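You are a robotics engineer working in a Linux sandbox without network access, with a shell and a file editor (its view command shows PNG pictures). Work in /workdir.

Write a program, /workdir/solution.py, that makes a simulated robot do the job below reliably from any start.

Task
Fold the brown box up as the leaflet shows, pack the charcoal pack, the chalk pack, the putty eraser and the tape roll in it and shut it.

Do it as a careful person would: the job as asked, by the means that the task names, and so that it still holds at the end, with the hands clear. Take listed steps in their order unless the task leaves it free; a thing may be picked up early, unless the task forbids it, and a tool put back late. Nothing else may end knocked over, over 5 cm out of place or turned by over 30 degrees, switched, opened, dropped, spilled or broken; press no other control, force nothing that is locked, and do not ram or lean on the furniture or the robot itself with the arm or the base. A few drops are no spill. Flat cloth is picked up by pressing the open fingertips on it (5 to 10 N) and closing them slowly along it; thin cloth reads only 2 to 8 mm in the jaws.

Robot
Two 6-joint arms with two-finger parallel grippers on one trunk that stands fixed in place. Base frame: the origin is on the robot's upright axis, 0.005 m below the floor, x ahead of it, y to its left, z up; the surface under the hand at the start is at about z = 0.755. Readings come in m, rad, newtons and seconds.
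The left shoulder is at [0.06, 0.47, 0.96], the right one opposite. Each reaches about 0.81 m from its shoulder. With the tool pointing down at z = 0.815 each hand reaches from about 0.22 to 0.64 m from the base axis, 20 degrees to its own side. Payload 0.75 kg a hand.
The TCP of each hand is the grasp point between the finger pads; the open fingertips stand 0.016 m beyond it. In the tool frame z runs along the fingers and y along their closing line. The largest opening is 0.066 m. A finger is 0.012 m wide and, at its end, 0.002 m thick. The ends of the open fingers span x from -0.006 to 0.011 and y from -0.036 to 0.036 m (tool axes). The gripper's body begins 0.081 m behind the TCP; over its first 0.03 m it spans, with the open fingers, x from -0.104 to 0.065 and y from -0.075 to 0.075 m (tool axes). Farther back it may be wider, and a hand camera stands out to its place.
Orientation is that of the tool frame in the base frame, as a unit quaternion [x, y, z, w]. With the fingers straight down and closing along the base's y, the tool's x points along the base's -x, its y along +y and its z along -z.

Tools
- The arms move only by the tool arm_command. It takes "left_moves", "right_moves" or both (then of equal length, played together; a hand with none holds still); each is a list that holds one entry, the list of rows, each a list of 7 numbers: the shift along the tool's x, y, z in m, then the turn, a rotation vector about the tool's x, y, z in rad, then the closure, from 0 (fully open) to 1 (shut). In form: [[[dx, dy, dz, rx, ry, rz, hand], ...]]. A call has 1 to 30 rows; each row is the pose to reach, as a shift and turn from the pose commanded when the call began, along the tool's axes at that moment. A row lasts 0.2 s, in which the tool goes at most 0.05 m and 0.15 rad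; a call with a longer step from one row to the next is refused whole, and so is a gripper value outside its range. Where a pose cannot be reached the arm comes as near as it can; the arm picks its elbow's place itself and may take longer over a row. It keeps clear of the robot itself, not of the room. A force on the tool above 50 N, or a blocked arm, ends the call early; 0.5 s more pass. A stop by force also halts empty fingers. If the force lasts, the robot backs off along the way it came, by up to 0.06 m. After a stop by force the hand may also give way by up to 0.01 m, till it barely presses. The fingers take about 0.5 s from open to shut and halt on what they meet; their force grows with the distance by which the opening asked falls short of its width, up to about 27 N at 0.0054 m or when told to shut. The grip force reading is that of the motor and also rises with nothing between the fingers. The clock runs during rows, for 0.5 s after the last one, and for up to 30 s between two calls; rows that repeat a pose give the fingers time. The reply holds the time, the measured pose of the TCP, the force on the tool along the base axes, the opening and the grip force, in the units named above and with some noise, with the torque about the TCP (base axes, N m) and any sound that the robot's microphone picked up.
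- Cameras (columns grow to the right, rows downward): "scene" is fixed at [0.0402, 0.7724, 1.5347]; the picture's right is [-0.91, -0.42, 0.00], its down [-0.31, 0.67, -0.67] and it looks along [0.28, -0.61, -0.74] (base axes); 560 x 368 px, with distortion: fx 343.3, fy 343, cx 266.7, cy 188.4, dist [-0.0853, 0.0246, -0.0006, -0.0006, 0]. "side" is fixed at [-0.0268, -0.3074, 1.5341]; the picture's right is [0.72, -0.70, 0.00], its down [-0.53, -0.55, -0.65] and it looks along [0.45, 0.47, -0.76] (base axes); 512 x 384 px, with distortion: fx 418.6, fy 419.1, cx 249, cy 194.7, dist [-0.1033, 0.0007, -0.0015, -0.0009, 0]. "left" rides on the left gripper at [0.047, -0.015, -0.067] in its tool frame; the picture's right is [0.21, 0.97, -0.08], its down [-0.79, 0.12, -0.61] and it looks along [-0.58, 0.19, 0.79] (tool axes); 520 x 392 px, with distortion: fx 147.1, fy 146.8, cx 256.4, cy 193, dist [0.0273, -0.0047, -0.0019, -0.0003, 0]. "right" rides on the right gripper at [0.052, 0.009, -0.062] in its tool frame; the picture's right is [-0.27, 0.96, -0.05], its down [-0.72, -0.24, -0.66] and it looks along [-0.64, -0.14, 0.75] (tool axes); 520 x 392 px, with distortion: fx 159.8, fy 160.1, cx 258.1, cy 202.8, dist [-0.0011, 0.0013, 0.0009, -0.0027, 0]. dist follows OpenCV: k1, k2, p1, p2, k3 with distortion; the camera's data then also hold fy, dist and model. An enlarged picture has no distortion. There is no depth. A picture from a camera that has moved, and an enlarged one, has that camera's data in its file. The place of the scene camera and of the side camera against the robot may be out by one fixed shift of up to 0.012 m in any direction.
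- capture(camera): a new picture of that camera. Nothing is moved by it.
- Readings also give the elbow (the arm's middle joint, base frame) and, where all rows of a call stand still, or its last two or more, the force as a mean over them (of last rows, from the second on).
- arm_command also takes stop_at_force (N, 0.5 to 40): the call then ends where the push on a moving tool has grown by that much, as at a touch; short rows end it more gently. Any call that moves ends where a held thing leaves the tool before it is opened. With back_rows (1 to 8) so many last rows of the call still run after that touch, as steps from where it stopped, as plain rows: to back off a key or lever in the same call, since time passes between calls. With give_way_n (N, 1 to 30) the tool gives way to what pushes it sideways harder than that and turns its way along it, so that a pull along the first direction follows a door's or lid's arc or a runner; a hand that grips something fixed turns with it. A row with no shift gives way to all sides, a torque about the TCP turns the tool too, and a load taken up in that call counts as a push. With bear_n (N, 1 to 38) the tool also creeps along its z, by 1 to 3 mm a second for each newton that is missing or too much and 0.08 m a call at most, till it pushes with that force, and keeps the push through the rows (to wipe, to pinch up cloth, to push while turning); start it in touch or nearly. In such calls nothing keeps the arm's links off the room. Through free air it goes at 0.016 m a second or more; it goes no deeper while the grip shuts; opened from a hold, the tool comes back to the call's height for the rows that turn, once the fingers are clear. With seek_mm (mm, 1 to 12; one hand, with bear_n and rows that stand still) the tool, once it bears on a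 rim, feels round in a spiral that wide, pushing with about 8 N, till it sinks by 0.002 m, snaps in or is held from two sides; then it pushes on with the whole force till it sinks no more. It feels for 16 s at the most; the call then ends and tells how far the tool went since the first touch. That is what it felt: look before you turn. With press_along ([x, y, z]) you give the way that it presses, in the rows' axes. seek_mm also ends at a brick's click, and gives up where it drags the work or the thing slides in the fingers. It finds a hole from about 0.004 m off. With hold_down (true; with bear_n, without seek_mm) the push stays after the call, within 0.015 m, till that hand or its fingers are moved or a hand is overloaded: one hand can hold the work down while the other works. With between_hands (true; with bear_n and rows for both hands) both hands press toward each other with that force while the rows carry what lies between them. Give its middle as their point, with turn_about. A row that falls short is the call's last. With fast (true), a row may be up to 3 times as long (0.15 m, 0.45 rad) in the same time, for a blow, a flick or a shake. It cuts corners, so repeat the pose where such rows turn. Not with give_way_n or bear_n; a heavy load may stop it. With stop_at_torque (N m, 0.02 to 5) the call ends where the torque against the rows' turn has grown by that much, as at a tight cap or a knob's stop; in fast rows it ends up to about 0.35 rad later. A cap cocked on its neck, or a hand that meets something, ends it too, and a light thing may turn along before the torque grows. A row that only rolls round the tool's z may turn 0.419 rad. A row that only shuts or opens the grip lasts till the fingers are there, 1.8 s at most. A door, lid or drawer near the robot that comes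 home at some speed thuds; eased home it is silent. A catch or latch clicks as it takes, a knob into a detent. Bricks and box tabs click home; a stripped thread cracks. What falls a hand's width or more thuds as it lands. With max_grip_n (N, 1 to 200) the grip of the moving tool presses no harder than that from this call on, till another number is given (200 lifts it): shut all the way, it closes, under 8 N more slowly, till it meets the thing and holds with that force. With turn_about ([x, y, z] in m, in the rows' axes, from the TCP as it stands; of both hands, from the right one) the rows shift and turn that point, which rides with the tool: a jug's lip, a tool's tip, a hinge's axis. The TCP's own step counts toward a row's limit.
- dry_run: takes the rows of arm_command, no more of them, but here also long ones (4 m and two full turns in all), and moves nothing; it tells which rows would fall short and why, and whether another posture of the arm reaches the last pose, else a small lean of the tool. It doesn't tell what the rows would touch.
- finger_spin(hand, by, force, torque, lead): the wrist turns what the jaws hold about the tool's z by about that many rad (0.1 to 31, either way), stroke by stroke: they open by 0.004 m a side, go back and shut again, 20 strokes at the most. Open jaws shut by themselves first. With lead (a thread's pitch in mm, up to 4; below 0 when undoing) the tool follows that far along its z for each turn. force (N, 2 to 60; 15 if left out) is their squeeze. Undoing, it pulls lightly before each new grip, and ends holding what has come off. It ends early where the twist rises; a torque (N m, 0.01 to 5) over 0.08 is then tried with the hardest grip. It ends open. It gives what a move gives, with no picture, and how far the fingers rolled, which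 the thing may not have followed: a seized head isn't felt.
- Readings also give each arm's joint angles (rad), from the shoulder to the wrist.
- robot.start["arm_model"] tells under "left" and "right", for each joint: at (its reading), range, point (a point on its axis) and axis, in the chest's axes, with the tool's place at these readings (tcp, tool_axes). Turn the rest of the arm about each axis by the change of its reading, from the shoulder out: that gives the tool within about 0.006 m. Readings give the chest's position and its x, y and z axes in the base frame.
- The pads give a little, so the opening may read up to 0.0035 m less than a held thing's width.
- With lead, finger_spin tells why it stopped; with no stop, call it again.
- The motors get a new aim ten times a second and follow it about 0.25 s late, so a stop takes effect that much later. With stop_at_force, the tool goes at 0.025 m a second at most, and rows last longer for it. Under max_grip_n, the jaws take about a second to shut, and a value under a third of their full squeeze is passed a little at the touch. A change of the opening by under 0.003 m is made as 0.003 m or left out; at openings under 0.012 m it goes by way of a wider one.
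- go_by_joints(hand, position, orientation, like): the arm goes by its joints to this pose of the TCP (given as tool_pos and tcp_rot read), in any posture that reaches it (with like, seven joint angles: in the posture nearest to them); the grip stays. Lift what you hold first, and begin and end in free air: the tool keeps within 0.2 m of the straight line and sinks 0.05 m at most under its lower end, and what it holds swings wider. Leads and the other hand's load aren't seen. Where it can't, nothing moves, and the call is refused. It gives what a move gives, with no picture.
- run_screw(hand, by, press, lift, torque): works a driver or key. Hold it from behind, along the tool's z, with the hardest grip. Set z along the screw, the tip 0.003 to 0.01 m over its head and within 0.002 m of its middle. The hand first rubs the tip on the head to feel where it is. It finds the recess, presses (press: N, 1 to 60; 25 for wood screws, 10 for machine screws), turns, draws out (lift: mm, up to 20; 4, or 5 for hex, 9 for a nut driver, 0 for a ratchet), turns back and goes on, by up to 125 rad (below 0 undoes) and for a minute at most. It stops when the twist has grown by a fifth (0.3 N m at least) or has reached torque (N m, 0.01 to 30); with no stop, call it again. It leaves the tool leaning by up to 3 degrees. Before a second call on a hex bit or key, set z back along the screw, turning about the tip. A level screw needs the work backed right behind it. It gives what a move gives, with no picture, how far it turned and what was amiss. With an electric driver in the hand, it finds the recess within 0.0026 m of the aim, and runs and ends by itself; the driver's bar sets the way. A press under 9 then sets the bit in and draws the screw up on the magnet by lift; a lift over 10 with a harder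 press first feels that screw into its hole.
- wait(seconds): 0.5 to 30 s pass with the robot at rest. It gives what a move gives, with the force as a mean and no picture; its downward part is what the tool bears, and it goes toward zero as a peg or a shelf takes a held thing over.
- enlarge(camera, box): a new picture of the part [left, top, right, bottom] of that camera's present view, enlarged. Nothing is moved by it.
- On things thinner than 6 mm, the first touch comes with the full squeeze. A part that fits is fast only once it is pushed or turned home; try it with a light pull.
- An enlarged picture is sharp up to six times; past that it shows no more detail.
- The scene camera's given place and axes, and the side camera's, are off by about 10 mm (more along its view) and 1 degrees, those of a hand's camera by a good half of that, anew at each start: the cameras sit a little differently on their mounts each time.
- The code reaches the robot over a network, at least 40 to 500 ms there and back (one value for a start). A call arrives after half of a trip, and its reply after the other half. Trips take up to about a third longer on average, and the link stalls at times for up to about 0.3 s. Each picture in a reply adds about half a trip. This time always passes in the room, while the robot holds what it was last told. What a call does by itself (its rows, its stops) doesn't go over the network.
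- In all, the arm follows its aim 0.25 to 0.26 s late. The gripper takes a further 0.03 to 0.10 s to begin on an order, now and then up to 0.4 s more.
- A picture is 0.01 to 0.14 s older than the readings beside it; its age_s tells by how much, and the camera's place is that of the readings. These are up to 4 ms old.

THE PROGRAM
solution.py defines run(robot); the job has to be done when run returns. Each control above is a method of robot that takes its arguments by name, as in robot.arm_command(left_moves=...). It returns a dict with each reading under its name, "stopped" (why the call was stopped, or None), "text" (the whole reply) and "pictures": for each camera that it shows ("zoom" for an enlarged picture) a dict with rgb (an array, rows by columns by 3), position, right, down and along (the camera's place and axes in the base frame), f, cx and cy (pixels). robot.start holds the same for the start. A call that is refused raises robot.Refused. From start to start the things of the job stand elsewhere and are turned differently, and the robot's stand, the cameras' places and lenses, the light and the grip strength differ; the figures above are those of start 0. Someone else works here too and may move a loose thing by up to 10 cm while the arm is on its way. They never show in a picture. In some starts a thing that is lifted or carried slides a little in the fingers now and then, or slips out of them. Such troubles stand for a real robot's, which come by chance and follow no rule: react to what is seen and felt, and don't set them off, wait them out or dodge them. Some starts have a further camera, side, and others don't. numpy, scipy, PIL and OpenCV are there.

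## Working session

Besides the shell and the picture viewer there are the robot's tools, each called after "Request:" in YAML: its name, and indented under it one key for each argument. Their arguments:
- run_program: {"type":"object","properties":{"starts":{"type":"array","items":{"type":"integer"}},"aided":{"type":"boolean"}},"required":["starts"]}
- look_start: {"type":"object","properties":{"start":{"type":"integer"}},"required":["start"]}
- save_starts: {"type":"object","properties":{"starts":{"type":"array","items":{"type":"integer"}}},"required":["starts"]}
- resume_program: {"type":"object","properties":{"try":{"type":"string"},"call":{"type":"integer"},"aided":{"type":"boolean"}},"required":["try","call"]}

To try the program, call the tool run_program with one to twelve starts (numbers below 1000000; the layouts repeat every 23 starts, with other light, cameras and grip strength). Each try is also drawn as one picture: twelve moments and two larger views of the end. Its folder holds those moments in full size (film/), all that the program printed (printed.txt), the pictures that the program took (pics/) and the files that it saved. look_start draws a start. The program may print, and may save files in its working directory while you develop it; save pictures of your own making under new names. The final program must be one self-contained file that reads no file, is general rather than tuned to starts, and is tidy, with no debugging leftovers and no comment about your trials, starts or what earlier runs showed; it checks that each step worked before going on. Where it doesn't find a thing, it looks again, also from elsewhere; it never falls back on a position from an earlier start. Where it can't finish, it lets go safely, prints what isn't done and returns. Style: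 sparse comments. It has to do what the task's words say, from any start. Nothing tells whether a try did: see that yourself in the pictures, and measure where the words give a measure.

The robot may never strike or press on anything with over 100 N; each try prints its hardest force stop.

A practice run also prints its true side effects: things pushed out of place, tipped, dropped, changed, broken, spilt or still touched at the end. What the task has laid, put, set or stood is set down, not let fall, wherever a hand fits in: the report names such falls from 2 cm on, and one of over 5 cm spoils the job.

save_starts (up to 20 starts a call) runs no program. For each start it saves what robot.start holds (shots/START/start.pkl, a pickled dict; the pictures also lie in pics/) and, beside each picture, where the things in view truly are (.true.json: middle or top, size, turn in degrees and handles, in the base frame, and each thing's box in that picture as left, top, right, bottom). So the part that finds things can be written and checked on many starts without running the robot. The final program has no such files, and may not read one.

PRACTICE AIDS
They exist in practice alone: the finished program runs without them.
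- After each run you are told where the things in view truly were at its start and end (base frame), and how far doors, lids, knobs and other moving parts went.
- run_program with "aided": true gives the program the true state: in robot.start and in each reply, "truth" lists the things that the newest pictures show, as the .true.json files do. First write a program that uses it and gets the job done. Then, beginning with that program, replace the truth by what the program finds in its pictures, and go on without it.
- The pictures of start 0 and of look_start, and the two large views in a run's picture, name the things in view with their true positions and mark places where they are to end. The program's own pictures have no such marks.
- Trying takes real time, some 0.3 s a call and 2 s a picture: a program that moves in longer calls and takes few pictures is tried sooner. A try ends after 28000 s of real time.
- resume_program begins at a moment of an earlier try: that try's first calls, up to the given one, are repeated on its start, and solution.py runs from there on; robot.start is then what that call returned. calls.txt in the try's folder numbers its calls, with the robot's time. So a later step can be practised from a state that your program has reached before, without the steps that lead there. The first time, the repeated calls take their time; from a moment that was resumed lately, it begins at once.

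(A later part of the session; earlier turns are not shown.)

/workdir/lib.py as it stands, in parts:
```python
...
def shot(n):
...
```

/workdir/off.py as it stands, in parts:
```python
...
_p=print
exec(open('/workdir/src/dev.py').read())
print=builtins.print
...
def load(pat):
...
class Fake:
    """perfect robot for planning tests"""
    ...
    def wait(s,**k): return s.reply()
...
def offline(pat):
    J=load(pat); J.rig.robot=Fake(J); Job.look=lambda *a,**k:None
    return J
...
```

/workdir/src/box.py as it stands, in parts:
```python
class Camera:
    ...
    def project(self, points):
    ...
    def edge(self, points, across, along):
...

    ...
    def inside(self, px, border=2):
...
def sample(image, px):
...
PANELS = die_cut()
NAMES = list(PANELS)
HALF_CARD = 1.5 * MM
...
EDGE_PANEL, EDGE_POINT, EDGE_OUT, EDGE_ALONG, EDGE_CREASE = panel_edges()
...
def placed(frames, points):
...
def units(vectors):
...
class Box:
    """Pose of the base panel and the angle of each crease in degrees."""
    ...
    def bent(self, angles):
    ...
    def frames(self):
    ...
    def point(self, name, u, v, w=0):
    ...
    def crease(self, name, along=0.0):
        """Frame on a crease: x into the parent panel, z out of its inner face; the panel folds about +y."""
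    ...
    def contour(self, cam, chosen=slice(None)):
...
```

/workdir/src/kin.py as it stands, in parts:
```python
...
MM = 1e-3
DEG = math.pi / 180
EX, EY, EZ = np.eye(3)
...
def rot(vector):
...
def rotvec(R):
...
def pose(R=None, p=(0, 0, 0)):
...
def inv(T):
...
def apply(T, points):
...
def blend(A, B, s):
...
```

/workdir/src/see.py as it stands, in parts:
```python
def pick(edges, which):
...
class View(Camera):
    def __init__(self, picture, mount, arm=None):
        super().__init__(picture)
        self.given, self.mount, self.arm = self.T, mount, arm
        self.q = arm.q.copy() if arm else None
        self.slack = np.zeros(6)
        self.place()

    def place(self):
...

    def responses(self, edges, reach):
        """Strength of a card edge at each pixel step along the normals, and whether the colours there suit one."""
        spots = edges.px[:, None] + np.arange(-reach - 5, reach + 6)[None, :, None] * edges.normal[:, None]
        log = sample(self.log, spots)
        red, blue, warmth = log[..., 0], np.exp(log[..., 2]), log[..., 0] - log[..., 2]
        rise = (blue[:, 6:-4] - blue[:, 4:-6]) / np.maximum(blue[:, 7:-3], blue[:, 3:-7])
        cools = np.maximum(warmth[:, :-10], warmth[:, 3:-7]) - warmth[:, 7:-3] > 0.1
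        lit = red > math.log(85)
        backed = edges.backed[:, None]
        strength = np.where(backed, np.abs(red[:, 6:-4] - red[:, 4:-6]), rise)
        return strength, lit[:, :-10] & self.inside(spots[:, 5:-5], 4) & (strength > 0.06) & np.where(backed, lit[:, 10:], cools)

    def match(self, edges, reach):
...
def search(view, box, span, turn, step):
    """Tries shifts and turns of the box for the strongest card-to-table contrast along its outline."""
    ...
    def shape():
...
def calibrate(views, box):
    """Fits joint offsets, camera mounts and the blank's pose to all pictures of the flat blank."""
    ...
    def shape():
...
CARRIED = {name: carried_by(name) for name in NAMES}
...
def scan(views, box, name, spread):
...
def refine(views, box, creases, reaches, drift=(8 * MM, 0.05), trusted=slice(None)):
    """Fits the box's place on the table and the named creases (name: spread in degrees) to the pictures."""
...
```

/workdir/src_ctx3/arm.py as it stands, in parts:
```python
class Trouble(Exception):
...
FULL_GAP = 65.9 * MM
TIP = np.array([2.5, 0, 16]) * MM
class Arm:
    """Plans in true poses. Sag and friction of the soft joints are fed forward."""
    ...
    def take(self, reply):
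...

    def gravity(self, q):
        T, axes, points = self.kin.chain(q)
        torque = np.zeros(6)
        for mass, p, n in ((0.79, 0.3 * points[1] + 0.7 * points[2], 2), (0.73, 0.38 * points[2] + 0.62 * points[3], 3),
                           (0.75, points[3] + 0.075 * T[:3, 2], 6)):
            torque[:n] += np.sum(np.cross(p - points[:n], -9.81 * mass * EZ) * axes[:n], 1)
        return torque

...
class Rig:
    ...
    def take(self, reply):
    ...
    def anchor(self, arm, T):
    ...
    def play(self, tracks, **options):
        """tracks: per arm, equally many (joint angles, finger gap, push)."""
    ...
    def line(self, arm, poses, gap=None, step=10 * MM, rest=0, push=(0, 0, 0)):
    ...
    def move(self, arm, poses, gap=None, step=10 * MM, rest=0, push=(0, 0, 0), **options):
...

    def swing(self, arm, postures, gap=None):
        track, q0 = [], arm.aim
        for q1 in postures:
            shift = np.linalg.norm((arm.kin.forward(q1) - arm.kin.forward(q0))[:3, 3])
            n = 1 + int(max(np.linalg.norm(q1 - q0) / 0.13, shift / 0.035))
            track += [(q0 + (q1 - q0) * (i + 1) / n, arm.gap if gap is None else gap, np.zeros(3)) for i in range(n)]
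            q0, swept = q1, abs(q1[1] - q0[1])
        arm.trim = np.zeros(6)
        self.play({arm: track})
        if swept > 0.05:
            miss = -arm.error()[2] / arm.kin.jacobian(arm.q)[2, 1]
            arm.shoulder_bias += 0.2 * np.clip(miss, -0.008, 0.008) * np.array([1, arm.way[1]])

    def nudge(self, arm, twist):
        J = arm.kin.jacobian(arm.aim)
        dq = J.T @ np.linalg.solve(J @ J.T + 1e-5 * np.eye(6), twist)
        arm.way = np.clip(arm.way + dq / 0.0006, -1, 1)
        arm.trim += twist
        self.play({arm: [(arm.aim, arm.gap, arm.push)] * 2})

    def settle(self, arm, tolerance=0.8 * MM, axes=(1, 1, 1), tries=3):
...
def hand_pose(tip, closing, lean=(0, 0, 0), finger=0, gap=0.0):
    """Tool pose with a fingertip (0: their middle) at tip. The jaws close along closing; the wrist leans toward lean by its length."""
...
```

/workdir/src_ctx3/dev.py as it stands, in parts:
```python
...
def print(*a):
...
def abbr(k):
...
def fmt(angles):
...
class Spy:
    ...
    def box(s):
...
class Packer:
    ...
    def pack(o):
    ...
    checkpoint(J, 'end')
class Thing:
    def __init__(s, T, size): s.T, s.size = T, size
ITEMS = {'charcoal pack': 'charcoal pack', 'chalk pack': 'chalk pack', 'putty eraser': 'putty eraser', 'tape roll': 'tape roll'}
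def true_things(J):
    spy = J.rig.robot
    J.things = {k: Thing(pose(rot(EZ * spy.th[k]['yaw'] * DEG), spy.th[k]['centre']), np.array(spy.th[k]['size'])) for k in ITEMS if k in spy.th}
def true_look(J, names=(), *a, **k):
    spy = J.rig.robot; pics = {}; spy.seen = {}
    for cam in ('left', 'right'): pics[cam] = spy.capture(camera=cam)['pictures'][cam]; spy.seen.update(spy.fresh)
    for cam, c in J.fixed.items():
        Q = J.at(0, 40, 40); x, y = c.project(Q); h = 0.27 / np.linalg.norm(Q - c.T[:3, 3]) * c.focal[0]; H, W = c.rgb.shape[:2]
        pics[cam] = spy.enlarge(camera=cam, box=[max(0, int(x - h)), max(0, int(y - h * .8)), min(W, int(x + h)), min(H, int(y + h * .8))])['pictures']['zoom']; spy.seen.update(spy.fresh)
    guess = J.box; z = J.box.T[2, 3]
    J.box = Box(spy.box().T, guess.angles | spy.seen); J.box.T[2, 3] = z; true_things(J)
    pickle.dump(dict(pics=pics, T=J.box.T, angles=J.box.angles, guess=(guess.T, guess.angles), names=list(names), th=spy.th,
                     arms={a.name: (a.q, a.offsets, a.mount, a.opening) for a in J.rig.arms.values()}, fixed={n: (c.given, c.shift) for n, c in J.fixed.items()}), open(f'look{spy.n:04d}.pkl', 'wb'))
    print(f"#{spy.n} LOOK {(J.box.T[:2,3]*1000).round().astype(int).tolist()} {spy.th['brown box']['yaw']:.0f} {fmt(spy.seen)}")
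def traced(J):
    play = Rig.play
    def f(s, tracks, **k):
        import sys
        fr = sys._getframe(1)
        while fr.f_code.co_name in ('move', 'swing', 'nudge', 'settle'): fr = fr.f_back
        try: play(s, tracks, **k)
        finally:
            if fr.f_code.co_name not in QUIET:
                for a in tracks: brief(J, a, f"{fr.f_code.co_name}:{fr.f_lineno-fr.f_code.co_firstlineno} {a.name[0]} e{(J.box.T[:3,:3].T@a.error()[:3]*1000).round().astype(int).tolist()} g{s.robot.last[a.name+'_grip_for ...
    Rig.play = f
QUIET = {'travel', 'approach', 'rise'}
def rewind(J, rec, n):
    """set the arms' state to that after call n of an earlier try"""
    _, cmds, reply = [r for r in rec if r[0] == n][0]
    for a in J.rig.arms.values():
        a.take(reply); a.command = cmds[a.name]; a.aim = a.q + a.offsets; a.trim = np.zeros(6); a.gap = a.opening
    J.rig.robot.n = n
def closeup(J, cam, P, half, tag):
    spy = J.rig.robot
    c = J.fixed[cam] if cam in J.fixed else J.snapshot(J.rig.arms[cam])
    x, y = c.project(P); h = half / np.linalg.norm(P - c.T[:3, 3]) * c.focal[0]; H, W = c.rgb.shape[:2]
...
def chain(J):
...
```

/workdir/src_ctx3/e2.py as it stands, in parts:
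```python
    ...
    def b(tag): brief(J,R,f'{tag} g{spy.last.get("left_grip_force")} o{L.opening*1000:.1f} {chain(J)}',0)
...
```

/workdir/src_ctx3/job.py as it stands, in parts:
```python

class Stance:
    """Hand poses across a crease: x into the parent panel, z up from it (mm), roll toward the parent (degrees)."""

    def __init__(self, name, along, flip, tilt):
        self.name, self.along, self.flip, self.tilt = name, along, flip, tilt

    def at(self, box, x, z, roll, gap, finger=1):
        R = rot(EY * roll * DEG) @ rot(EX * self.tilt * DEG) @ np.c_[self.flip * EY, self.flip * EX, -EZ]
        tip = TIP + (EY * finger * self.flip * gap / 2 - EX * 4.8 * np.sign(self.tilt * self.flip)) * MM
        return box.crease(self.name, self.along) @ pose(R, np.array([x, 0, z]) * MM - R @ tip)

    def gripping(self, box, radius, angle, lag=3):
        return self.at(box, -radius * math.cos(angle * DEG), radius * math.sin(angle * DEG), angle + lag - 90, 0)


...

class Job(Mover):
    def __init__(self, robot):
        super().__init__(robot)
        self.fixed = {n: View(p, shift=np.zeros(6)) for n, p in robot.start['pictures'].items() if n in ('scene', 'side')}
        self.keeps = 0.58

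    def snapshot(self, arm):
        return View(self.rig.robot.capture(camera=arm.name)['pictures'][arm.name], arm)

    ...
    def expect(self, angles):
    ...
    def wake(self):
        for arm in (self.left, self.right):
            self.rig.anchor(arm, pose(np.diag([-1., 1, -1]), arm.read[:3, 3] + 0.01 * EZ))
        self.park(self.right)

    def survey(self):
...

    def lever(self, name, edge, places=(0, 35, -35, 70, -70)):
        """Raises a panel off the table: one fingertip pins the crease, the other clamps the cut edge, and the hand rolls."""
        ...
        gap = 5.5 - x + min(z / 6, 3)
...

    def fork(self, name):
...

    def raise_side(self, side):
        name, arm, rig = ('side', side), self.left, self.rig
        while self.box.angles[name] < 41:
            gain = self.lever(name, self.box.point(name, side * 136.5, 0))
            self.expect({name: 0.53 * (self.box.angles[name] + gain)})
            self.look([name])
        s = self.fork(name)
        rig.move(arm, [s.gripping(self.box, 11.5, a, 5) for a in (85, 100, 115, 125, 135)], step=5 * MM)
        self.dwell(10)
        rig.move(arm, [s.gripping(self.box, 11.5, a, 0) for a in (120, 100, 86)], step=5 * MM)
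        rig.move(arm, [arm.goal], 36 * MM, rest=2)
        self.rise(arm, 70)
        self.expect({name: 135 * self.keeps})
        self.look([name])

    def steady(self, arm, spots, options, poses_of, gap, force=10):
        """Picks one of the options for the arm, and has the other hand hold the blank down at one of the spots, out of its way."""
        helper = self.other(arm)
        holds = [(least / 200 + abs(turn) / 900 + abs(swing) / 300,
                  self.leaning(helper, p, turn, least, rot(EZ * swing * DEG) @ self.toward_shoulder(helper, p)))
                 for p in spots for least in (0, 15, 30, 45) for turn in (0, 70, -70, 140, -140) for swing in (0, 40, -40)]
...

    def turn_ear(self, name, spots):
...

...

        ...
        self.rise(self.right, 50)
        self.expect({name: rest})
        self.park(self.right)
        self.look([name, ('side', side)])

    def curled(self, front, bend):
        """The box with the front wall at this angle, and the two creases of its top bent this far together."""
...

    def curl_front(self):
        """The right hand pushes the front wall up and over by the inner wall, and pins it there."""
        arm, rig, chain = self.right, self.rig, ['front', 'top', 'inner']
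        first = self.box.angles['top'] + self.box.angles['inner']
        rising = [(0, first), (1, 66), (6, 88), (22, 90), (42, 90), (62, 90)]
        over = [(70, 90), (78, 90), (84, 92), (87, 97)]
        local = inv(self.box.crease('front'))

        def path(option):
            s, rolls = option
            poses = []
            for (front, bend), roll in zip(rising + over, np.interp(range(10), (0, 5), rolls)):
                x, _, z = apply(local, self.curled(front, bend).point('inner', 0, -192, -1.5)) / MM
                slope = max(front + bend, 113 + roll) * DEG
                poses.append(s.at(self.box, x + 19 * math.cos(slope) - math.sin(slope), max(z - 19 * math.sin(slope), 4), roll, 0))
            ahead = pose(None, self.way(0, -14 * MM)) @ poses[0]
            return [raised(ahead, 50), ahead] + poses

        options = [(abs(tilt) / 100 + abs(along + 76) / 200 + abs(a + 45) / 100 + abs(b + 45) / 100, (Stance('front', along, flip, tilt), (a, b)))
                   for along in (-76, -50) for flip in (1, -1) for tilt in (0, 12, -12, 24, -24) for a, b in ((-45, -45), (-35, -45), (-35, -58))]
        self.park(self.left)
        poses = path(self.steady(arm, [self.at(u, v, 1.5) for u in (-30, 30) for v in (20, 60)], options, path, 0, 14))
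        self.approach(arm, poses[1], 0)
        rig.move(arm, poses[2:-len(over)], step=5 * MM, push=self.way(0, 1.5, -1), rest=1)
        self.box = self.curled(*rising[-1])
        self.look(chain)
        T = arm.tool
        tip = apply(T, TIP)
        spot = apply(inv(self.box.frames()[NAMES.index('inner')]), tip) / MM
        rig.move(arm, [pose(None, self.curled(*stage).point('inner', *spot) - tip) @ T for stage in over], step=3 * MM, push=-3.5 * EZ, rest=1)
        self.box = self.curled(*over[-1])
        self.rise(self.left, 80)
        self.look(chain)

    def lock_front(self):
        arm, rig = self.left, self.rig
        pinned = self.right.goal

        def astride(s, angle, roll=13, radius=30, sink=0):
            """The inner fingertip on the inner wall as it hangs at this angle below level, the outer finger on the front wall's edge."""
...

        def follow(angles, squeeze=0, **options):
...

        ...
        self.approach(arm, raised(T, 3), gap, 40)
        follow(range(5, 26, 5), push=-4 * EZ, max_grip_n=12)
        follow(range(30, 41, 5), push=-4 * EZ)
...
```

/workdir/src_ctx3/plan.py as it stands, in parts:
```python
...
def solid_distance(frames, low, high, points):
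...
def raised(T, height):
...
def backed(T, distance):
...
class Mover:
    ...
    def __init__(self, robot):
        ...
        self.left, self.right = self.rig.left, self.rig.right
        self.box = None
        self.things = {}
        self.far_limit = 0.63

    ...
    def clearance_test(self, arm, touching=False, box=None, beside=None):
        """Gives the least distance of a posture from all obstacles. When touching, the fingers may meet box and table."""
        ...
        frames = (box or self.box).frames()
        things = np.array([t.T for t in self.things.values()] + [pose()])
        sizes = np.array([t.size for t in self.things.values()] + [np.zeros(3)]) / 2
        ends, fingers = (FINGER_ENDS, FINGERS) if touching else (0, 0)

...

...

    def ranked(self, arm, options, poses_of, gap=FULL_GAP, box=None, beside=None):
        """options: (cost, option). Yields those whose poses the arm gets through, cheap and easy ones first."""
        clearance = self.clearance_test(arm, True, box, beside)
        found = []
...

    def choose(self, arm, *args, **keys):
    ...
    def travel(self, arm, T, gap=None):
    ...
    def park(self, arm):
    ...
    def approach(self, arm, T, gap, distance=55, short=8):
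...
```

View /workdir/v/a.png

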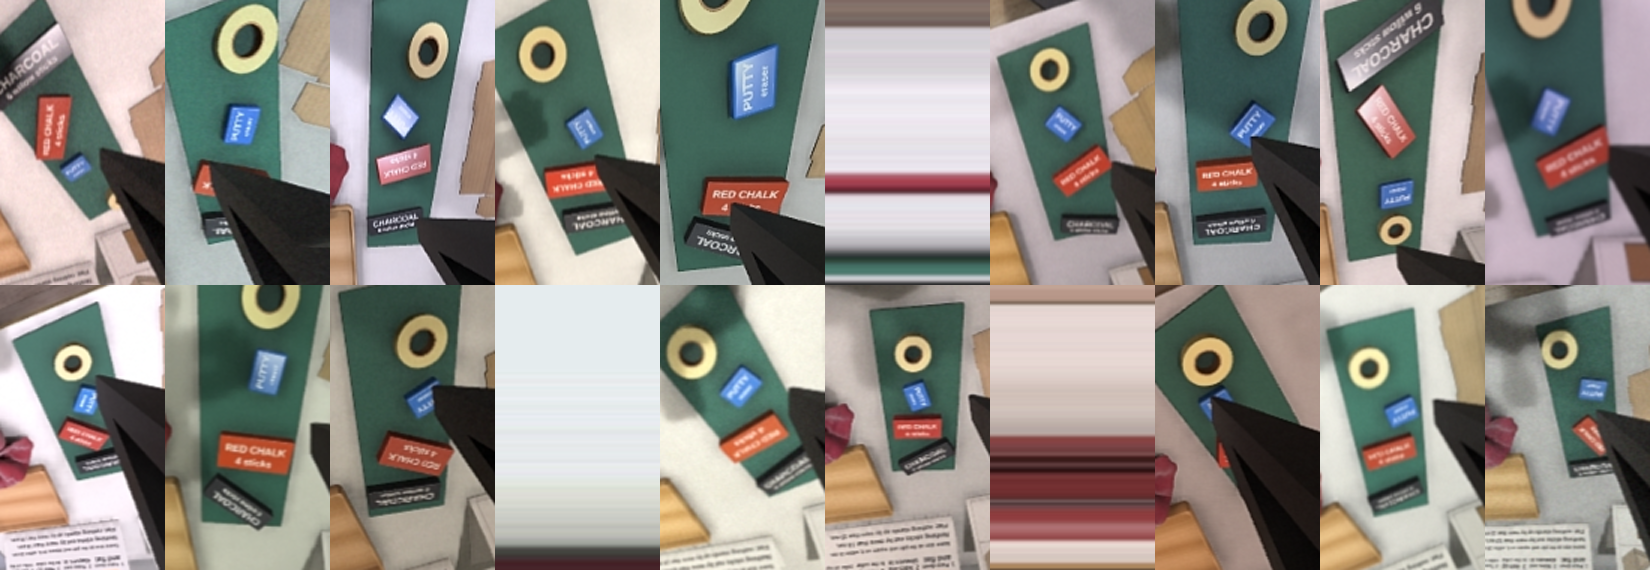

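```bash
cd /workdir && python3 - <<'E'
s=open('/workdir/src/see.py').read()
s=s.replace('''    def __init__(self, picture, mount, arm=None):
        super().__init__(picture)
        self.given, self.mount, self.arm = self.T, mount, arm
''','''    def __init__(self, picture, mount, arm=None, blockers=()):
        super().__init__(picture)
        self.given, self.mount, self.arm, self.blockers = self.T, mount, arm, blockers
''')
s=s.replace('''    def responses(self''','''    def sees(self, points):
        eye = self.T[:3, 3]
        ways, free = units(points - eye), self.inside(self.project(points))
        for *centre, radius in self.blockers:
            offset = centre - eye
            if offset @ self.T[:3, 2] > radius:
                free &= ways @ offset < math.sqrt(offset @ offset - radius ** 2)
        return free

    def responses(self''')
open('/workdir/src/see.py','w').write(s)
s=open('/workdir/src/arm.py').read()
s=s.replace('''    def gravity(self, q):''','''    def blockers(self):
        """Spheres that cover what the arm hides from a camera."""
        T, _, joints = self.kin.chain(self.q + self.offsets)
        hand = [(2.5 - 0.08 * d, f * (self.opening / MM / 2 + 0.3 * d + 1), 16 - d, 5 + 0.28 * d) for d in range(2, 75, 6) for f in (-1, 1)]
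        hand = np.array(hand + [(0, y, -100, 30) for y in (-50, 0, 50)] + [(-85, 0, -112, 35), (52, 0, -78, 18), (0, 0, -150, 42)]) * MM
        links = [(*(a + (b - a) * s), 0.045) for a, b in zip(joints[1:3], joints[2:4]) for s in np.linspace(0, 1, 7)]
        return np.vstack([np.c_[apply(T, hand[:, :3]), hand[:, 3]], links])

    def gravity(self, q):''')
open('/workdir/src/arm.py','w').write(s)
E
cat > src/things.py <<'E'


class Thing:
    def __init__(self, T, size):
        self.T, self.size = T, np.array(size, float)


def grid(low, high, step, z):
    return np.stack(np.meshgrid(np.arange(low[0], high[0], step), np.arange(low[1], high[1], step), [z]), -1)[:, :, 0]


def colours(view, points):
    """Log colours at the points, relative to the table's white, and which of the points are in sight."""
    log, seen = sample(view.log, view.project(points)), view.sees(points)
    if seen.sum() < 50:
        return log, seen & False
    low, high = np.percentile(log[seen].min(1), (80, 97))
    white = np.median(log[seen & (log.min(2) >= low) & (log.min(2) <= high)], 0)
    return log - white, seen


def vote(views, points, measure):
    total, weight = np.zeros((2,) + points.shape[:2])
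    for view in views:
        log, seen = colours(view, points)
        total += seen * measure(*np.moveaxis(log, 2, 0))
        weight += seen
    return (total / np.maximum(weight, 1)).astype(np.float32)


def find_board(views, box):
    centre = box.T[:3, 3]
    points = grid((0.15, centre[1] - 0.56), (0.76, centre[1] - 0.1), 3 * MM, centre[2] + 6 * MM)
    green = vote(views, points, lambda r, g, b: (g - r > 0.13) & (g - b > 0) & (g < -0.3)) > 0.45
    green = ndimage.binary_opening(green, iterations=2)
    labels, count = ndimage.label(ndimage.binary_dilation(green, iterations=10))
    if count == 0:
        return None
    green &= labels == 1 + np.argmax(ndimage.sum(green, labels, range(1, count + 1)))
    middle, size, angle = cv2.minAreaRect(points[green][:, :2].astype(np.float32))
    return Thing(pose(rot(EZ * angle * DEG), [*middle, centre[2] + 2.5 * MM]), np.r_[np.add(size, 3 * MM), 8 * MM])


def find_table_edge(views, box):
    """The table's near edge as x = a + b * y."""
    centre, step = box.T[:3, 3], 4 * MM
    best = (0.0, (centre[0] - 0.12, 0.0))
    for slope in np.arange(-0.3, 0.301, 0.02):
        points = grid((0.14, centre[1] - 0.3), (centre[0] - 0.09, centre[1] + 0.36), step, centre[2] - HALF_CARD)[::3]
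        points[..., 0] += slope * (points[..., 1] - centre[1])
        blue = vote(views, points, lambda r, g, b: np.maximum(b - 2 * np.abs(r - b), -0.9))
        rise = np.clip(blue[:, 3:] - blue[:, :-3], -0.1, 0.3).mean(0)
        score = rise * (1 + 0.03 * np.arange(len(rise)))
        if score.max() > best[0]:
            best = score.max(), (0.14 + (score.argmax() + 1.5) * step - slope * centre[1], slope)
    return best[1]
E
printf 'kin\nbox\narm\nsee\nthings\nplan\njob\n' > src/ORDER
python3 - <<'E'
s=open('/workdir/src/dev.py').read()
s=s.replace('''class Thing:
    def __init__(s, T, size): s.T, s.size = T, size
''','')
open('/workdir/src/dev.py','w').write(s)
E
cat > t2.py <<'E'
from lib import *
import time
tiles=[]; out={}
for n in range(20):
    s,th=shot(n); b=th['brown box']
    arms={h:Arm(h,s) for h in ('left','right')}; bl=np.vstack([a.blockers() for a in arms.values()])
    views=[View(s['pictures']['scene'],np.zeros(6),None,bl)]+[View(s['pictures'][h],a.mount,a,bl) for h,a in arms.items()]
    sc,B=search(views[1],Box(pose(None,[.45,.18,.752])),(.16,.28),55*DEG,14*MM)
    B=calibrate(views,B); t=time.time()
    bd=find_board(views,B); e=find_table_edge(views,B)
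    out[n]=dict(T=B.T,board=(bd.T,bd.size),edge=e)
    print(n,((B.T[:3,3]-b['centre'])*1000).round(),bd.T[:2,3].round(2),(bd.size[:2]*1000).round(),np.round(e,2),round(time.time()-t,1))
    res=0.0033; xs=np.arange(0.8,0.08,-res); ys=np.arange(0.8,-0.45,-res)
    P=np.stack(np.broadcast_arrays(xs[:,None],ys[None],B.T[2,3]),-1); c=views[0]
    im=np.ascontiguousarray(sample(c.rgb,c.project(P))*(0.5+0.5*c.sees(P)[...,None]),np.uint8)
    f=lambda x,y:(int((0.8-y)/res),int((0.8-x)/res))
    cv2.line(im,f(e[0]-.3*e[1],-.3),f(e[0]+.7*e[1],.7),(255,0,0))
    cv2.polylines(im,[np.array([f(*apply(bd.T,bd.size*[i,j,0]/2)[:2]) for i,j in ((1,1),(1,-1),(-1,-1),(-1,1))])],True,(255,0,255))
    tiles.append(im)
Image.fromarray(np.vstack([np.hstack(tiles[i:i+4]) for i in range(0,20,4)])).save('v/a.png')
pickle.dump(out,open('layouts.pkl','wb'))
E
python3 t2.py
```

```text
0 [14. -3. -5.] [ 0.46 -0.08] [341. 115.] [ 0.24 -0.02] 0.2
1 [-0. -4.  1.] [ 0.46 -0.06] [261. 116.] [ 0.24 -0.12] 0.2
2 [-2.  1. -1.] [ 0.38 -0.23] [119. 323.] [0.22 0.2 ] 0.2
3 [  9.   1. -12.] [ 0.47 -0.11] [358. 127.] [0.27 0.04] 0.2
4 [  6.  -3. -11.] [ 0.45 -0.16] [336. 132.] [0.24 0.  ] 0.2
5 [ 5. -3.  0.] [ 0.48 -0.07] [335. 120.] [ 0.29 -0.14] 0.2
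6 [-0. -1. -1.] [ 0.47 -0.18] [343. 131.] [ 0.26 -0.08] 0.2
7 [12.  2. -6.] [ 0.49 -0.04] [141. 351.] [0.29 0.08] 0.2
8 [10.  7. -0.] [ 0.46 -0.23] [327. 132.] [0.23 0.  ] 0.2
9 [ -6. -12.  -2.] [ 0.42 -0.17] [326. 131.] [0.2  0.16] 0.2
10 [-5. -3. -3.] [ 0.56 -0.19] [333. 130.] [ 0.35 -0.18] 0.2
11 [11.  4.  1.] [ 0.44 -0.18] [126. 344.] [0.24 0.02] 0.2
12 [ 8. -0. -0.] [ 0.49 -0.07] [127. 329.] [ 0.27 -0.04] 0.2
13 [-2.  2.  0.] [ 0.49 -0.1 ] [127. 340.] [0.3  0.08] 0.2
14 [-2. -3.  9.] [0.5  0.01] [341. 118.] [ 0.28 -0.14] 0.2
15 [-2. -3. -1.] [ 0.45 -0.11] [130. 299.] [0.23 0.02] 0.2
16 [ 7.  1. -3.] [ 0.45 -0.17] [315. 115.] [ 0.25 -0.08] 0.2
17 [-4.  1. -7.] [ 0.51 -0.  ] [327. 123.] [ 0.33 -0.2 ] 0.2
18 [ 4. -1. -0.] [ 0.5 -0.2] [115. 346.] [ 0.24 -0.16] 0.2
19 [-5.  6.  5.] [ 0.41 -0.1 ] [117. 327.] [0.22 0.12] 0.2
```

View /workdir/v/a.png

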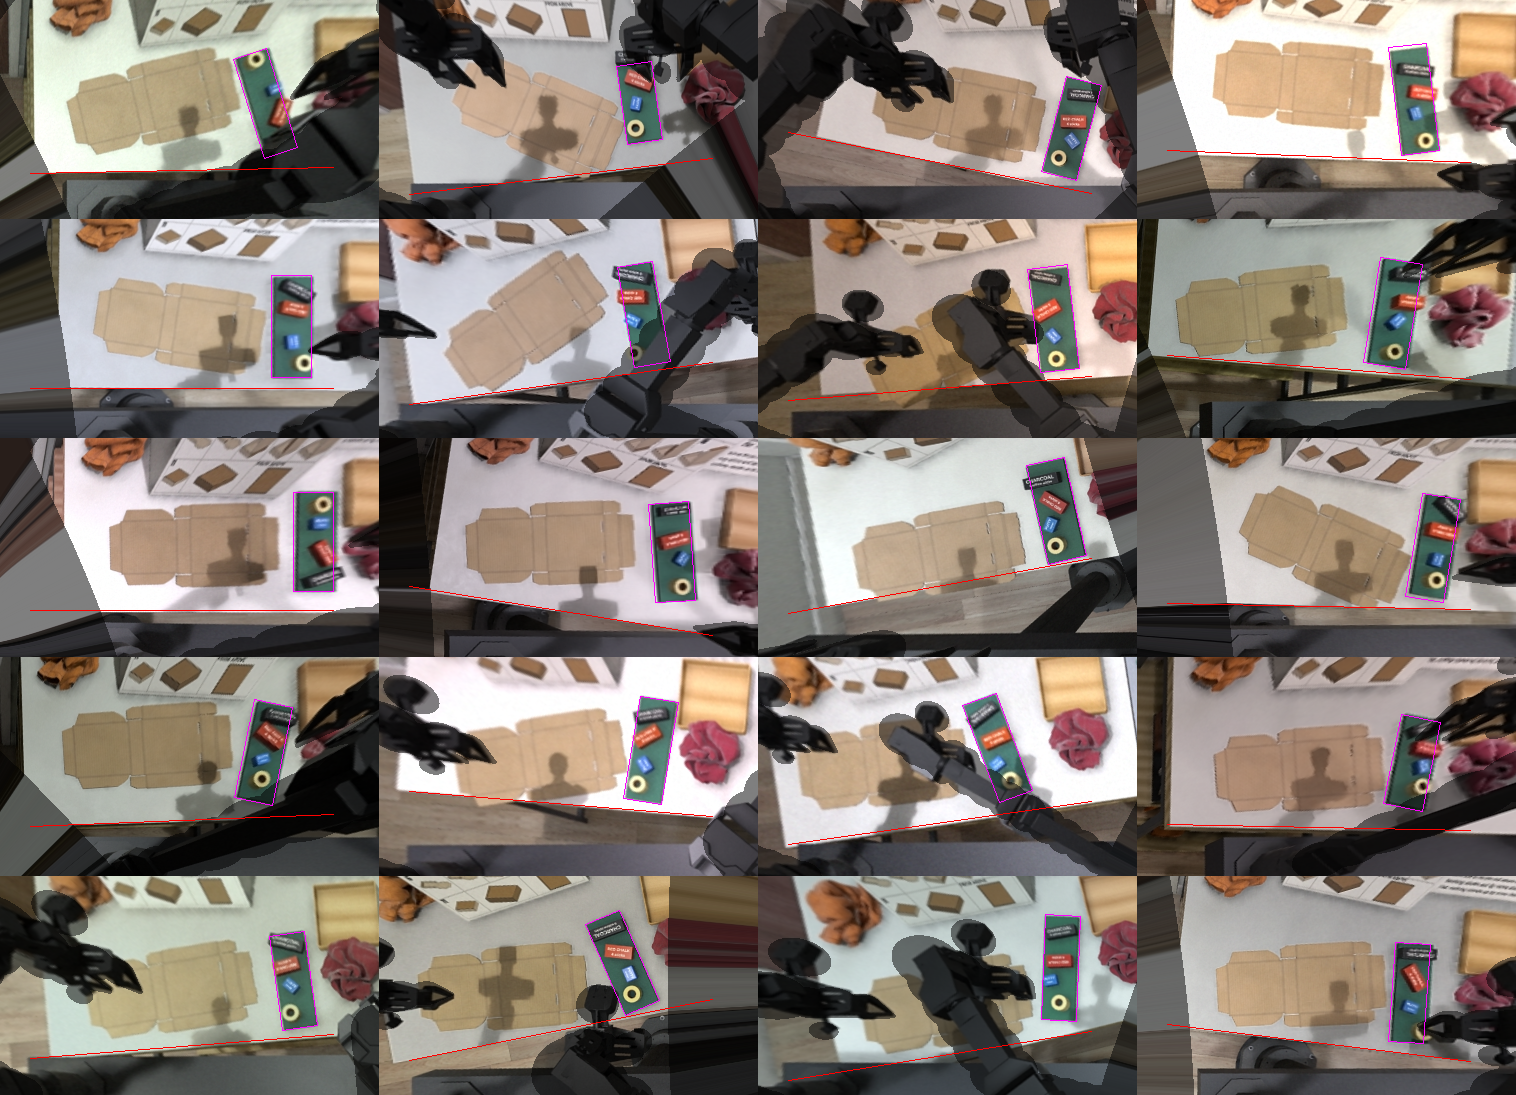

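```bash
cd /workdir && cat >> src/see.py <<'E'


def agreement(views, box, chosen=slice(None)):
    """The share of the outline in sight that the pictures show where the box is thought to be."""
    found = expected = 0
    for view in views:
        edges = box.contour(view, chosen)
        edges = pick(edges, ~edges.backed & view.sees(placed(box.frames()[edges.part], edges.local)))
        found, expected = found + len(view.match(edges, 2).px), expected + len(edges.px)
    return found / max(expected, 30)


def track(views, box, creases):
    trusted = ~np.any([CARRIED[k] for k in creases] + [np.zeros(len(NAMES))], 0)[EDGE_PANEL]
    guesses = [box] + [search(v, box, (0.024, 0.024), 8 * DEG, 6 * MM)[1] for v in views[:1]]
    found = max((refine(views, g, {}, (12, 7, 4), trusted=trusted) for g in guesses), key=lambda b: agreement(views, b, trusted))
    if agreement(views, found, trusted) < 0.5:
        guesses = [search(v, box, (0.12, 0.12), 40 * DEG, 10 * MM)[1] for v in views]
        found = max([found] + [refine(views, g, {}, (12, 7, 4), trusted=trusted) for g in guesses], key=lambda b: agreement(views, b, trusted))
    for name, spread in creases.items():
        found = scan(views, found, name, spread)
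    return refine(views, found, creases, (6, 4, 3), (3 * MM, 0.02))
E
python3 - <<'E'
s=open('/workdir/src/job.py').read()
a=s.index('class Job(Mover):'); b=s.index('    def lever(')
s=s[:a]+'''class Watcher(Mover):
    """Keeps track of the box and the things."""

    def __init__(self, robot):
        super().__init__(robot)
        self.fixed = {n: View(p, np.zeros(6)) for n, p in robot.start['pictures'].items() if n in ('scene', 'side')}
        self.edge = None

    def at(self, u, v, w=0):
        return apply(self.box.T, np.array([u, v, w]) * MM)

    def way(self, u, v, w=0):
        return self.box.T[:3, :3] @ [u, v, w]

    def blockers(self):
        return np.vstack([self.left.blockers(), self.right.blockers()])

    def snapshot(self, arm):
        return View(self.rig.robot.capture(camera=arm.name)['pictures'][arm.name], arm.mount, arm, self.blockers())

    def overviews(self, centre, radius):
        views = []
        for name, cam in self.fixed.items():
            size = np.array(cam.rgb.shape[1::-1])
            middle = np.clip(cam.project(centre), 20, size - 20)
            half = radius / np.linalg.norm(centre - cam.T[:3, 3]) * cam.focal * [1, 0.8]
            window = np.r_[np.maximum(middle - half, 0), np.minimum(middle + half, size)].astype(int).tolist()
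            views.append(View(self.rig.robot.enlarge(camera=name, box=window)['pictures']['zoom'], cam.mount, None, self.blockers()))
        return views

    def view_from(self, arm, target, bearing, distance=0.22, slant=25):
        """Takes a hand picture of the target from about this bearing (degrees)."""
        def station(option):
            turn, slant, distance = option
            way = rot(EZ * (bearing + turn) * DEG) @ EX
            T = hand_pose(target, np.cross(way, EZ), way * (slant - 10) * DEG)
            eye = target + distance * (math.sin(slant * DEG) * way + math.cos(slant * DEG) * EZ)
            return [pose(T[:3, :3], eye - T[:3, :3] @ HAND_CAMERA)]

        options = [(abs(turn) / 100 + abs(more) / 60 + 6 * far, (turn, slant + more, distance + far))
                   for turn in range(-180, 180, 20) for more in (0, -15, 15, 30) for far in (0, 0.05, 0.1, 0.18)]
        self.travel(arm, station(self.choose(arm, options, station, touching=False))[0], FULL_GAP)
        self.rig.pause(arm)
        return self.snapshot(arm)

    def wake(self):
        for arm in (self.left, self.right):
            self.rig.anchor(arm, pose(np.diag([-1., 1, -1]), arm.read[:3, 3] + 0.01 * EZ))

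    def find_blank(self):
        guess = self.box = Box(pose(None, WORK_PLACE))
        self.park(self.right)
        for bearing, shift in ((180, 0), (120, 0.12), (200, -0.12)):
            views = [self.view_from(self.left, WORK_PLACE + (0.06 + shift) * EY, bearing, 0.42, 15)] + self.overviews(WORK_PLACE, 0.55)
            scores, boxes = zip(*[search(v, guess, (0.17, 0.28), 60 * DEG, 14 * MM) for v in views])
            if max(scores) > 0.55:
                self.box = boxes[0 if scores[0] > 0.55 else np.argmax(scores)]
                return views
        raise Trouble('the flat box is not to be seen')

    def survey(self):
        views = self.find_blank()
        for arm, stations in ((self.left, ((0, 150, 100, 25), (-90, 120, 170, 40), (80, 130, -130, 10), (90, -110, 140, 35), (-90, -110, 60, 15),
                                           (-100, 100, -100, 30), (0, -130, 100, -15), (0, 280, -150, 30))),
                              (self.right, ((-40, -140, -100, 45), (-90, -110, -170, 35), (0, -290, -60, 20), (40, -290, -150, 25), (-60, -290, 150, 10)))):
            views += [self.view_from(arm, self.at(u, v), bearing, 0.22, slant) for u, v, bearing, slant in stations]
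            self.park(arm)
        views += [self.snapshot(self.right)] + self.overviews(self.at(0, 0), 0.4)
        self.box = calibrate(views, self.box)
        self.edge = find_table_edge(views, self.box)
        self.board = find_board(views, self.box)
        return views

    def look(self, creases, target=None):
        """Measures the box's place and these creases (name: expected angle, and by how much it may differ)."""
        self.box = self.box.bent({k: angle for k, (angle, _) in creases.items()})
        if target is None:
            target = np.mean([self.box.point(k, *PANELS[k][3].mean(0) / MM) for k in creases or ['base']], 0)
        views = [self.view_from(self.left, target, bearing) for bearing in (215, 125)]
        views += self.overviews(self.at(0, 50, 30), 0.28)
        self.box = track(views, self.box, {k: spread for k, (_, spread) in creases.items()})
        return views

    def station(self, wish):
        """The place nearest to the wished one where the box stands on the table, clear of the board."""
        P = apply(inv(self.box.T), placed(self.box.frames()[EDGE_PANEL], EDGE_POINT))[::4]
        corners = np.array([(-91.5, -96.5, 0), (-91.5, 96.5, 0)]) * MM
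        options = [(x, y, yaw) for x in np.arange(-0.01, 0.12, 0.005) for y in np.arange(0, 0.25, 0.005) for yaw in range(-15, 16, 5)]
        for x, y, yaw in sorted(options, key=lambda o: math.hypot(1.5 * o[0], o[1], 0.002 * o[2])):
            T = pose(rot(EZ * yaw * DEG), [wish[0] + x, wish[1] + y, self.box.T[2, 3]])
            near = apply(T, corners)
            if (near[:, 0] - self.edge[0] - self.edge[1] * near[:, 1]).min() > 4 * MM and self.board_distance(apply(T, P)) > 22 * MM:
                return T
        return self.box.T

    def board_distance(self, points):
        return solid_distance(self.board.T[None], -self.board.size[None] / 2, self.board.size[None] / 2, points).min() if self.board else 1.0


class Job(Watcher):
    def __init__(self, robot):
        super().__init__(robot)
        self.keeps = 0.58

    def dwell(self, seconds):
        self.rig.take(self.rig.robot.wait(seconds=seconds))

    def carry(self, wish):
        """Slides the box, held in the left hand, to a better place."""
        start, goal, grip = self.box.T, self.station(wish), inv(self.box.T) @ self.left.goal
        P = apply(inv(start), placed(self.box.frames()[EDGE_PANEL], EDGE_POINT))[::4]
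        needed, path = min(self.board_distance(apply(start, P)), 15 * MM), []
        for s in np.linspace(0, 1, 7)[1:]:
            T = blend(start, goal, s)
            while self.board_distance(apply(T, P)) < needed:
                T[1, 3] += 3 * MM
            path.append(T @ grip)
        self.rig.move(self.left, path, step=8 * MM)
        self.box = Box(goal, self.box.angles)

'''+s[b:]
a=s.index('    def raise_side('); b=s.index('    def steady(')
s=s[:a]+'''    def raise_side(self, side):
        name, arm, rig = ('side', side), self.left, self.rig
        for _ in range(6):
            if self.box.angles[name] >= 41:
                break
            gain = self.lever(name, self.box.point(name, side * 136.5, 0))
            self.look({name: (max(0.5 * (self.box.angles[name] + gain), self.box.angles[name]), 12)})
        s = self.fork(name)
        rig.move(arm, [s.gripping(self.box, 11.5, 85)], step=5 * MM)
        self.box = self.box.bent({name: 85})
        if side < 0:
            self.carry(FRONT_STATION)
        rig.move(arm, [s.gripping(self.box, 11.5, a, 5) for a in (100, 115, 125, 135)], step=5 * MM)
        self.dwell(10)
        rig.move(arm, [s.gripping(self.box, 11.5, a, 0) for a in (120, 100, 86)], step=5 * MM)
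        rig.move(arm, [arm.goal], 36 * MM, rest=2)
        self.rise(arm, 70)
        self.look({name: (135 * self.keeps, 15)})

'''+s[b:]
s=s.replace('''        self.expect({name: rest})
        self.park(self.right)
        self.look([name, ('side', side)])''','''        self.park(self.right)
        self.look({name: (rest, 20)})''')
a=s.index('    def curled('); b=s.index('    def lock_front(')
s=s[:a]+'''    def curl_front(self):
        """The right hand pushes the front wall up and over by the inner wall, and pins it there."""
        arm, rig = self.right, self.rig
        arc = [(-108, 4), (-88, 4), (-82, 17), (-62, 40), (-46, 54), (-28, 63), (-8, 66), (10, 66), (23, 63)]
        if self.box.angles['front'] > 25:
            local = inv(self.box.crease('front'))
            arc = [apply(local, self.box.bent({'front': a}).point('inner', 0, -175, w))[::2] / MM
                   for a, w in ((self.box.angles['front'], -18), (max(self.box.angles['front'], 55), -3), (75, -2))]

        def path(option):
            s, rolls = option
            poses = [s.at(self.box, x, z, np.interp(x, (-88, 0), rolls), 0) for x, z in arc]
            return [raised(poses[0], 50)] + poses + [s.at(self.box, 40, 52, rolls[1], 0)]

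        options = [(abs(tilt) / 100 + abs(along + 76) / 200 + abs(a + 45) / 100 + abs(b + 45) / 100, (Stance('front', along, flip, tilt), (a, b)))
                   for along in (-76, -50) for flip in (1, -1) for tilt in (0, 12, -12, 24, -24)
                   for a, b in ((-45, -45), (-35, -45), (-35, -58), (-30, -70))]
        self.park(self.left)
        poses = path(self.steady(arm, [self.at(u, v, 1.5) for u in (-30, 30) for v in (20, 60)], options, path, 0, 14))
        self.approach(arm, poses[1], 0)
        rig.move(arm, poses[2:-1], step=5 * MM, push=self.way(0, 1.5, -1.5), rest=1)
        self.rise(self.left, 80)
        self.look({'front': (80, 8), 'top': (50, 15), 'inner': (max(22, self.box.angles['inner']), 15)})
        for _ in range(3):
            front, top, inner = (self.box.angles[k] for k in ('front', 'top', 'inner'))
            if front > 86.5 and front + top + inner > 168:
                return
            tip = apply(arm.tool, TIP)
            spot = apply(inv(self.box.frames()[NAMES.index('inner')]), tip) / MM
            more = max(179 - 90 - top - inner, 0)
            stages = [self.box.bent({'front': f, 'inner': inner + s * more}) for f, s in (((front + 88) / 2, 0), (88, 0), (89, 0.5), (90, 1))]
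            rig.move(arm, [pose(None, b.point('inner', *spot) - tip) @ arm.goal for b in stages], step=3 * MM, push=-3.5 * EZ, rest=1)
            self.look({k: (stages[-1].angles[k], spread) for k, spread in (('front', 4), ('top', 6), ('inner', 10))})
        raise Trouble('the front wall does not come up')

'''+s[b:]
a=s.index("        follow(range(5, 26, 5)")
s=s[:a]+'''        follow(range(5, 41, 5), push=-4 * EZ, max_grip_n=18)
        rig.move(self.right, [raised(backed(pinned, 20), 10)])
        follow(range(45, 91, 5), 1.5, push=-2 * EZ)
        follow([90], 8, push=-2 * EZ, rest=3)
        rig.heard = ''
        for force in (6, 10, 15):
            rig.move(arm, [astride(s, 90, 3)[0]], 2 * MM, step=2 * MM, push=-4 * EZ, rest=3, max_grip_n=force)
            if arm.opening < 10.3 * MM:
                break
        u = apply(inv(self.box.T) @ pinned, TIP)[0] / MM
        T = pose(None, self.at(u, -85, 49) - apply(pinned, TIP)) @ pinned
        rig.move(self.right, [raised(T, 12)])
        rig.settle(self.right)
        for force in range(12, 61, 6):
            rig.move(self.right, [T], step=3 * MM, push=-force * EZ, rest=2)
            if 'click' in rig.heard or np.linalg.norm(self.right.force) > 40:
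                break
        rig.move(self.right, [T], push=-10 * EZ)
        self.rise(self.right, 40)
        self.park(self.right)
        rig.move(arm, [s.at(self.box, 40, 20, 0, 60)], 60 * MM, step=3 * MM, rest=2)
        self.rise(arm, 70)
        if 'click' not in rig.heard:
            self.look({'front': (55, 12), 'top': (40, 15), 'inner': (70, 12)})
            raise Trouble('the tabs of the front wall did not click')
        self.look({'front': (89.5, 1), 'top': (88, 2), 'inner': (91, 2)})
'''
s=s.replace('''

class Stance:''','''

WORK_PLACE = np.array([0.45, 0.18, 0.753])
FRONT_STATION = (0.405, 0.235)
HAND_CAMERA = np.array([50, 0, -65]) * MM


class Stance:''',1)
open('/workdir/src/job.py','w').write(s)
s=open('/workdir/src/plan.py').read()
s=s.replace("gap=FULL_GAP, box=None, beside=None):","gap=FULL_GAP, box=None, beside=None, touching=True):").replace("self.clearance_test(arm, True, box, beside)","self.clearance_test(arm, touching, box, beside)")
s=s.replace("        self.box = None\n","        self.box = self.board = None\n")
s=s.replace('''        things = np.array([t.T for t in self.things.values()] + [pose()])
        sizes = np.array([t.size for t in self.things.values()] + [np.zeros(3)]) / 2''','''        solids = [*self.things.values(), self.board or Thing(pose(), np.zeros(3))]
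        things, sizes = np.array([t.T for t in solids]), np.array([t.size for t in solids]) / 2''')
open('/workdir/src/plan.py','w').write(s)
s=open('/workdir/src/arm.py').read()
s=s.replace('''    def nudge(self''','''    def pause(self, arm):
        self.play({arm: [(arm.aim, arm.gap, arm.push)] * 2})

    def nudge(self''').replace('''        arm.trim += twist
        self.play({arm: [(arm.aim, arm.gap, arm.push)] * 2})''','''        arm.trim += twist
        self.pause(arm)''')
s=s.replace("    def swing(self, arm, postures, gap=None):","    def swing(self, arm, postures, gap=None):").replace("        self.play({arm: track})\n        if swept","        self.play({arm: track + track[-1:] * 2})\n        if swept")
open('/workdir/src/arm.py','w').write(s)
s=open('/workdir/src/job.py').read()
s=s.replace("        self.rig.pause(arm)\n        return self.snapshot(arm)","        return self.snapshot(arm)")
open('/workdir/src/job.py','w').write(s)

s=open('/workdir/src/dev.py').read()
a=s.index('def true_things'); b=s.index('def traced')
s=s[:a]+'''def true_things(J):
    spy = J.rig.robot
    J.things = {k: Thing(J.frame @ pose(rot(EZ * spy.th[k]['yaw'] * DEG), spy.th[k]['centre']), np.array(spy.th[k]['size'])) for k in ITEMS if k in spy.th}
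def dump_views(J, views, name, **more):
    import copy
    vs = [copy.copy(v) for v in views]
    for v in vs: v.log = None
    open(name, 'wb').write(Packer.pack(dict(views=vs, th=dict(J.rig.robot.th), frame=J.frame, board=J.board, **more)))
real_look, real_survey = Job.look, Job.survey
USE_TRUTH = True
def dev_survey(J):
    spy = J.rig.robot; views = real_survey(J); J.frame = pose()
    if spy.th:
        J.frame = J.box.T @ inv(spy.box().T)
        if USE_TRUTH: true_things(J)
    print(f"#{spy.n} SURVEY", (J.box.T[:3,3]*1000).round(), 'off', ((J.box.T[:3,3]-spy.box().T[:3,3])*1000).round() if spy.th else '', 'agree', round(agreement(views, J.box), 2), 'edge', [round(x,2) for x in J.edge], 'board', (J.board.T[:2,3]*1000).round(), (J.board.size*1000).round())
    dump_views(J, views, 'survey.pkl', box=J.box)
    return views
def dev_look(J, creases, *a, **k):
    spy = J.rig.robot; guess = J.box.bent({n: x[0] for n, x in creases.items()}); spy.ang = {}
    views = real_look(J, creases, *a, **k); est = J.box
    if not spy.th:
        print(f"#{spy.n} LOOK {(est.T[:2,3]*1000).round().astype(int).tolist()} {rotvec(est.T[:3,:3])[2]/DEG:.0f} a{agreement(views, est):.2f} " + fmt({n: est.angles[n] for n in creases}))
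        dump_views(J, views, f'look{spy.n:04d}.pkl', guess=guess, creases=creases, true=None)
        return views
    true = Box(J.frame @ spy.box().T, guess.angles | spy.ang); true.T[2, 3] = est.T[2, 3]
    dump_views(J, views, f'look{spy.n:04d}.pkl', guess=guess, creases=creases, true=true)
    D = inv(true.T) @ est.T
    print(f"#{spy.n} LOOK {(true.T[:2,3]*1000).round().astype(int).tolist()} {spy.th['brown box']['yaw']:.0f} d{(D[:2,3]*1000).round().astype(int).tolist()} a{agreement(views, est):.2f} ".replace(', ', ',')
          + ' '.join(f'{abbr(n)}={true.angles[n]:.0f}({est.angles[n]-true.angles[n]:+.0f})' for n in NAMES if n in creases or abs(true.angles[n] - est.angles[n]) > 4))
    if USE_TRUTH:
        J.box = Box(est.T if np.linalg.norm(D[:2, 3]) < 0.004 else true.T, true.angles); true_things(J)
    return views
Job.look, Job.survey = dev_look, dev_survey
'''+s[b:]
open('/workdir/src/dev.py','w').write(s)
s=open('/workdir/off.py').read()
s=s.replace("Job.look=lambda *a,**k:None","Job.look=fake_look")
s+='''
def fake_look(J,creases,target=None):
    global track
    keep=track; track=lambda v,b,c:b; Job.snapshot=lambda *a:None; Job.overviews=lambda *a:[]
    try: real_look(J,creases,target)
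    finally: track=keep
def layout(n):
    s=pickle.load(open(f'/workdir/shots/{n}/start.pkl','rb')); th={}
    for f in glob.glob(f'/workdir/shots/{n}/pics/*.true.json'):
        for t in json.load(open(f))['things']: th[t['name']]=t
    class R: start=s
    J=Job(R); J.rig.robot=Fake(J); Job.look=fake_look; d=pickle.load(open('/workdir/layouts.pkl','rb'))[n]
    J.box=Box(d['T']); J.board=Thing(*d['board']); J.edge=d['edge']; J.rig.robot.th=th
    b=th['brown box']; J.frame=d['T']@inv(pose(rot(EZ*b['yaw']*DEG),b['centre'])); true_things(J)
    J.wake(); J.park(J.right); J.park(J.left)
    return J
'''
open('/workdir/off.py','w').write(s)
E
cat > t1.py <<'E'
exec(open('off.py').read())
import traceback,time
from multiprocessing import Pool
def one(n):
    J=layout(n); t=time.time(); msg='ok'
    try:
        for s in (-1,1): J.raise_side(s)
        for s in (-1,1): J.turn_ear(('front ear',s),[J.at(-s*u,-180,1.5) for u in (70,30)])
        J.lever('top',J.box.point('inner',0,-192),(0,)); J.look({'top':(19,8),'inner':(5,8)})
        J.curl_front(); J.lock_front()
    except Trouble as e: msg=str(e)+' '+' '.join(f'{f.name}:{f.lineno}' for f in traceback.extract_tb(e.__traceback__)[1:])
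    return f"{n} {J.box.T[:2,3].round(3)} {rotvec(J.box.T[:3,:3])[2]/DEG:.0f} {msg} {J.rig.robot.n} {J.rig.robot.rows} {time.time()-t:.0f}s"
for r in Pool(2).map(one,[int(x) for x in sys.argv[1:]] or range(20)): print(r)
E
export OMP_NUM_THREADS=1 OPENBLAS_NUM_THREADS=1; python3 t1.py
```

```text
0 [0.405 0.235] 0 the tabs of the front wall did not click lock_front:1241 163 1532 3s
1 [0.405 0.235] 0 the tabs of the front wall did not click lock_front:1241 163 1493 3s
2 [0.405 0.235] 0 the tabs of the front wall did not click lock_front:1241 207 1955 4s
3 [0.405 0.235] 0 the tabs of the front wall did not click lock_front:1241 207 1961 4s
4 [0.405 0.235] 0 the tabs of the front wall did not click lock_front:1241 207 1939 4s
5 [0.405 0.235] 0 the tabs of the front wall did not click lock_front:1241 163 1502 2s
6 [0.405 0.235] 0 the tabs of the front wall did not click lock_front:1241 163 1525 3s
7 [0.415 0.265] -5 the tabs of the front wall did not click lock_front:1241 174 1654 3s
8 [0.405 0.235] 0 the tabs of the front wall did not click lock_front:1241 207 1946 4s
9 [0.405 0.235] 0 the tabs of the front wall did not click lock_front:1241 174 1640 3s
10 [0.41  0.245] 5 the tabs of the front wall did not click lock_front:1241 174 1639 3s
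11 [0.405 0.235] 0 the tabs of the front wall did not click lock_front:1241 207 1951 4s
12 [0.405 0.245] 0 the tabs of the front wall did not click lock_front:1241 174 1636 3s
13 [0.415 0.235] -5 the tabs of the front wall did not click lock_front:1241 174 1630 3s
14 [0.4  0.28] 0 the tabs of the front wall did not click lock_front:1241 163 1529 3s
15 [0.405 0.235] 0 the tabs of the front wall did not click lock_front:1241 163 1530 3s
16 [0.405 0.235] 0 the tabs of the front wall did not click lock_front:1241 163 1552 3s
17 [0.4   0.265] -5 the tabs of the front wall did not click lock_front:1241 163 1553 3s
18 [0.405 0.235] 0 the tabs of the front wall did not click lock_front:1241 174 1621 3s
19 [0.405 0.235] 0 the tabs of the front wall did not click lock_front:1241 174 1642 3s
```

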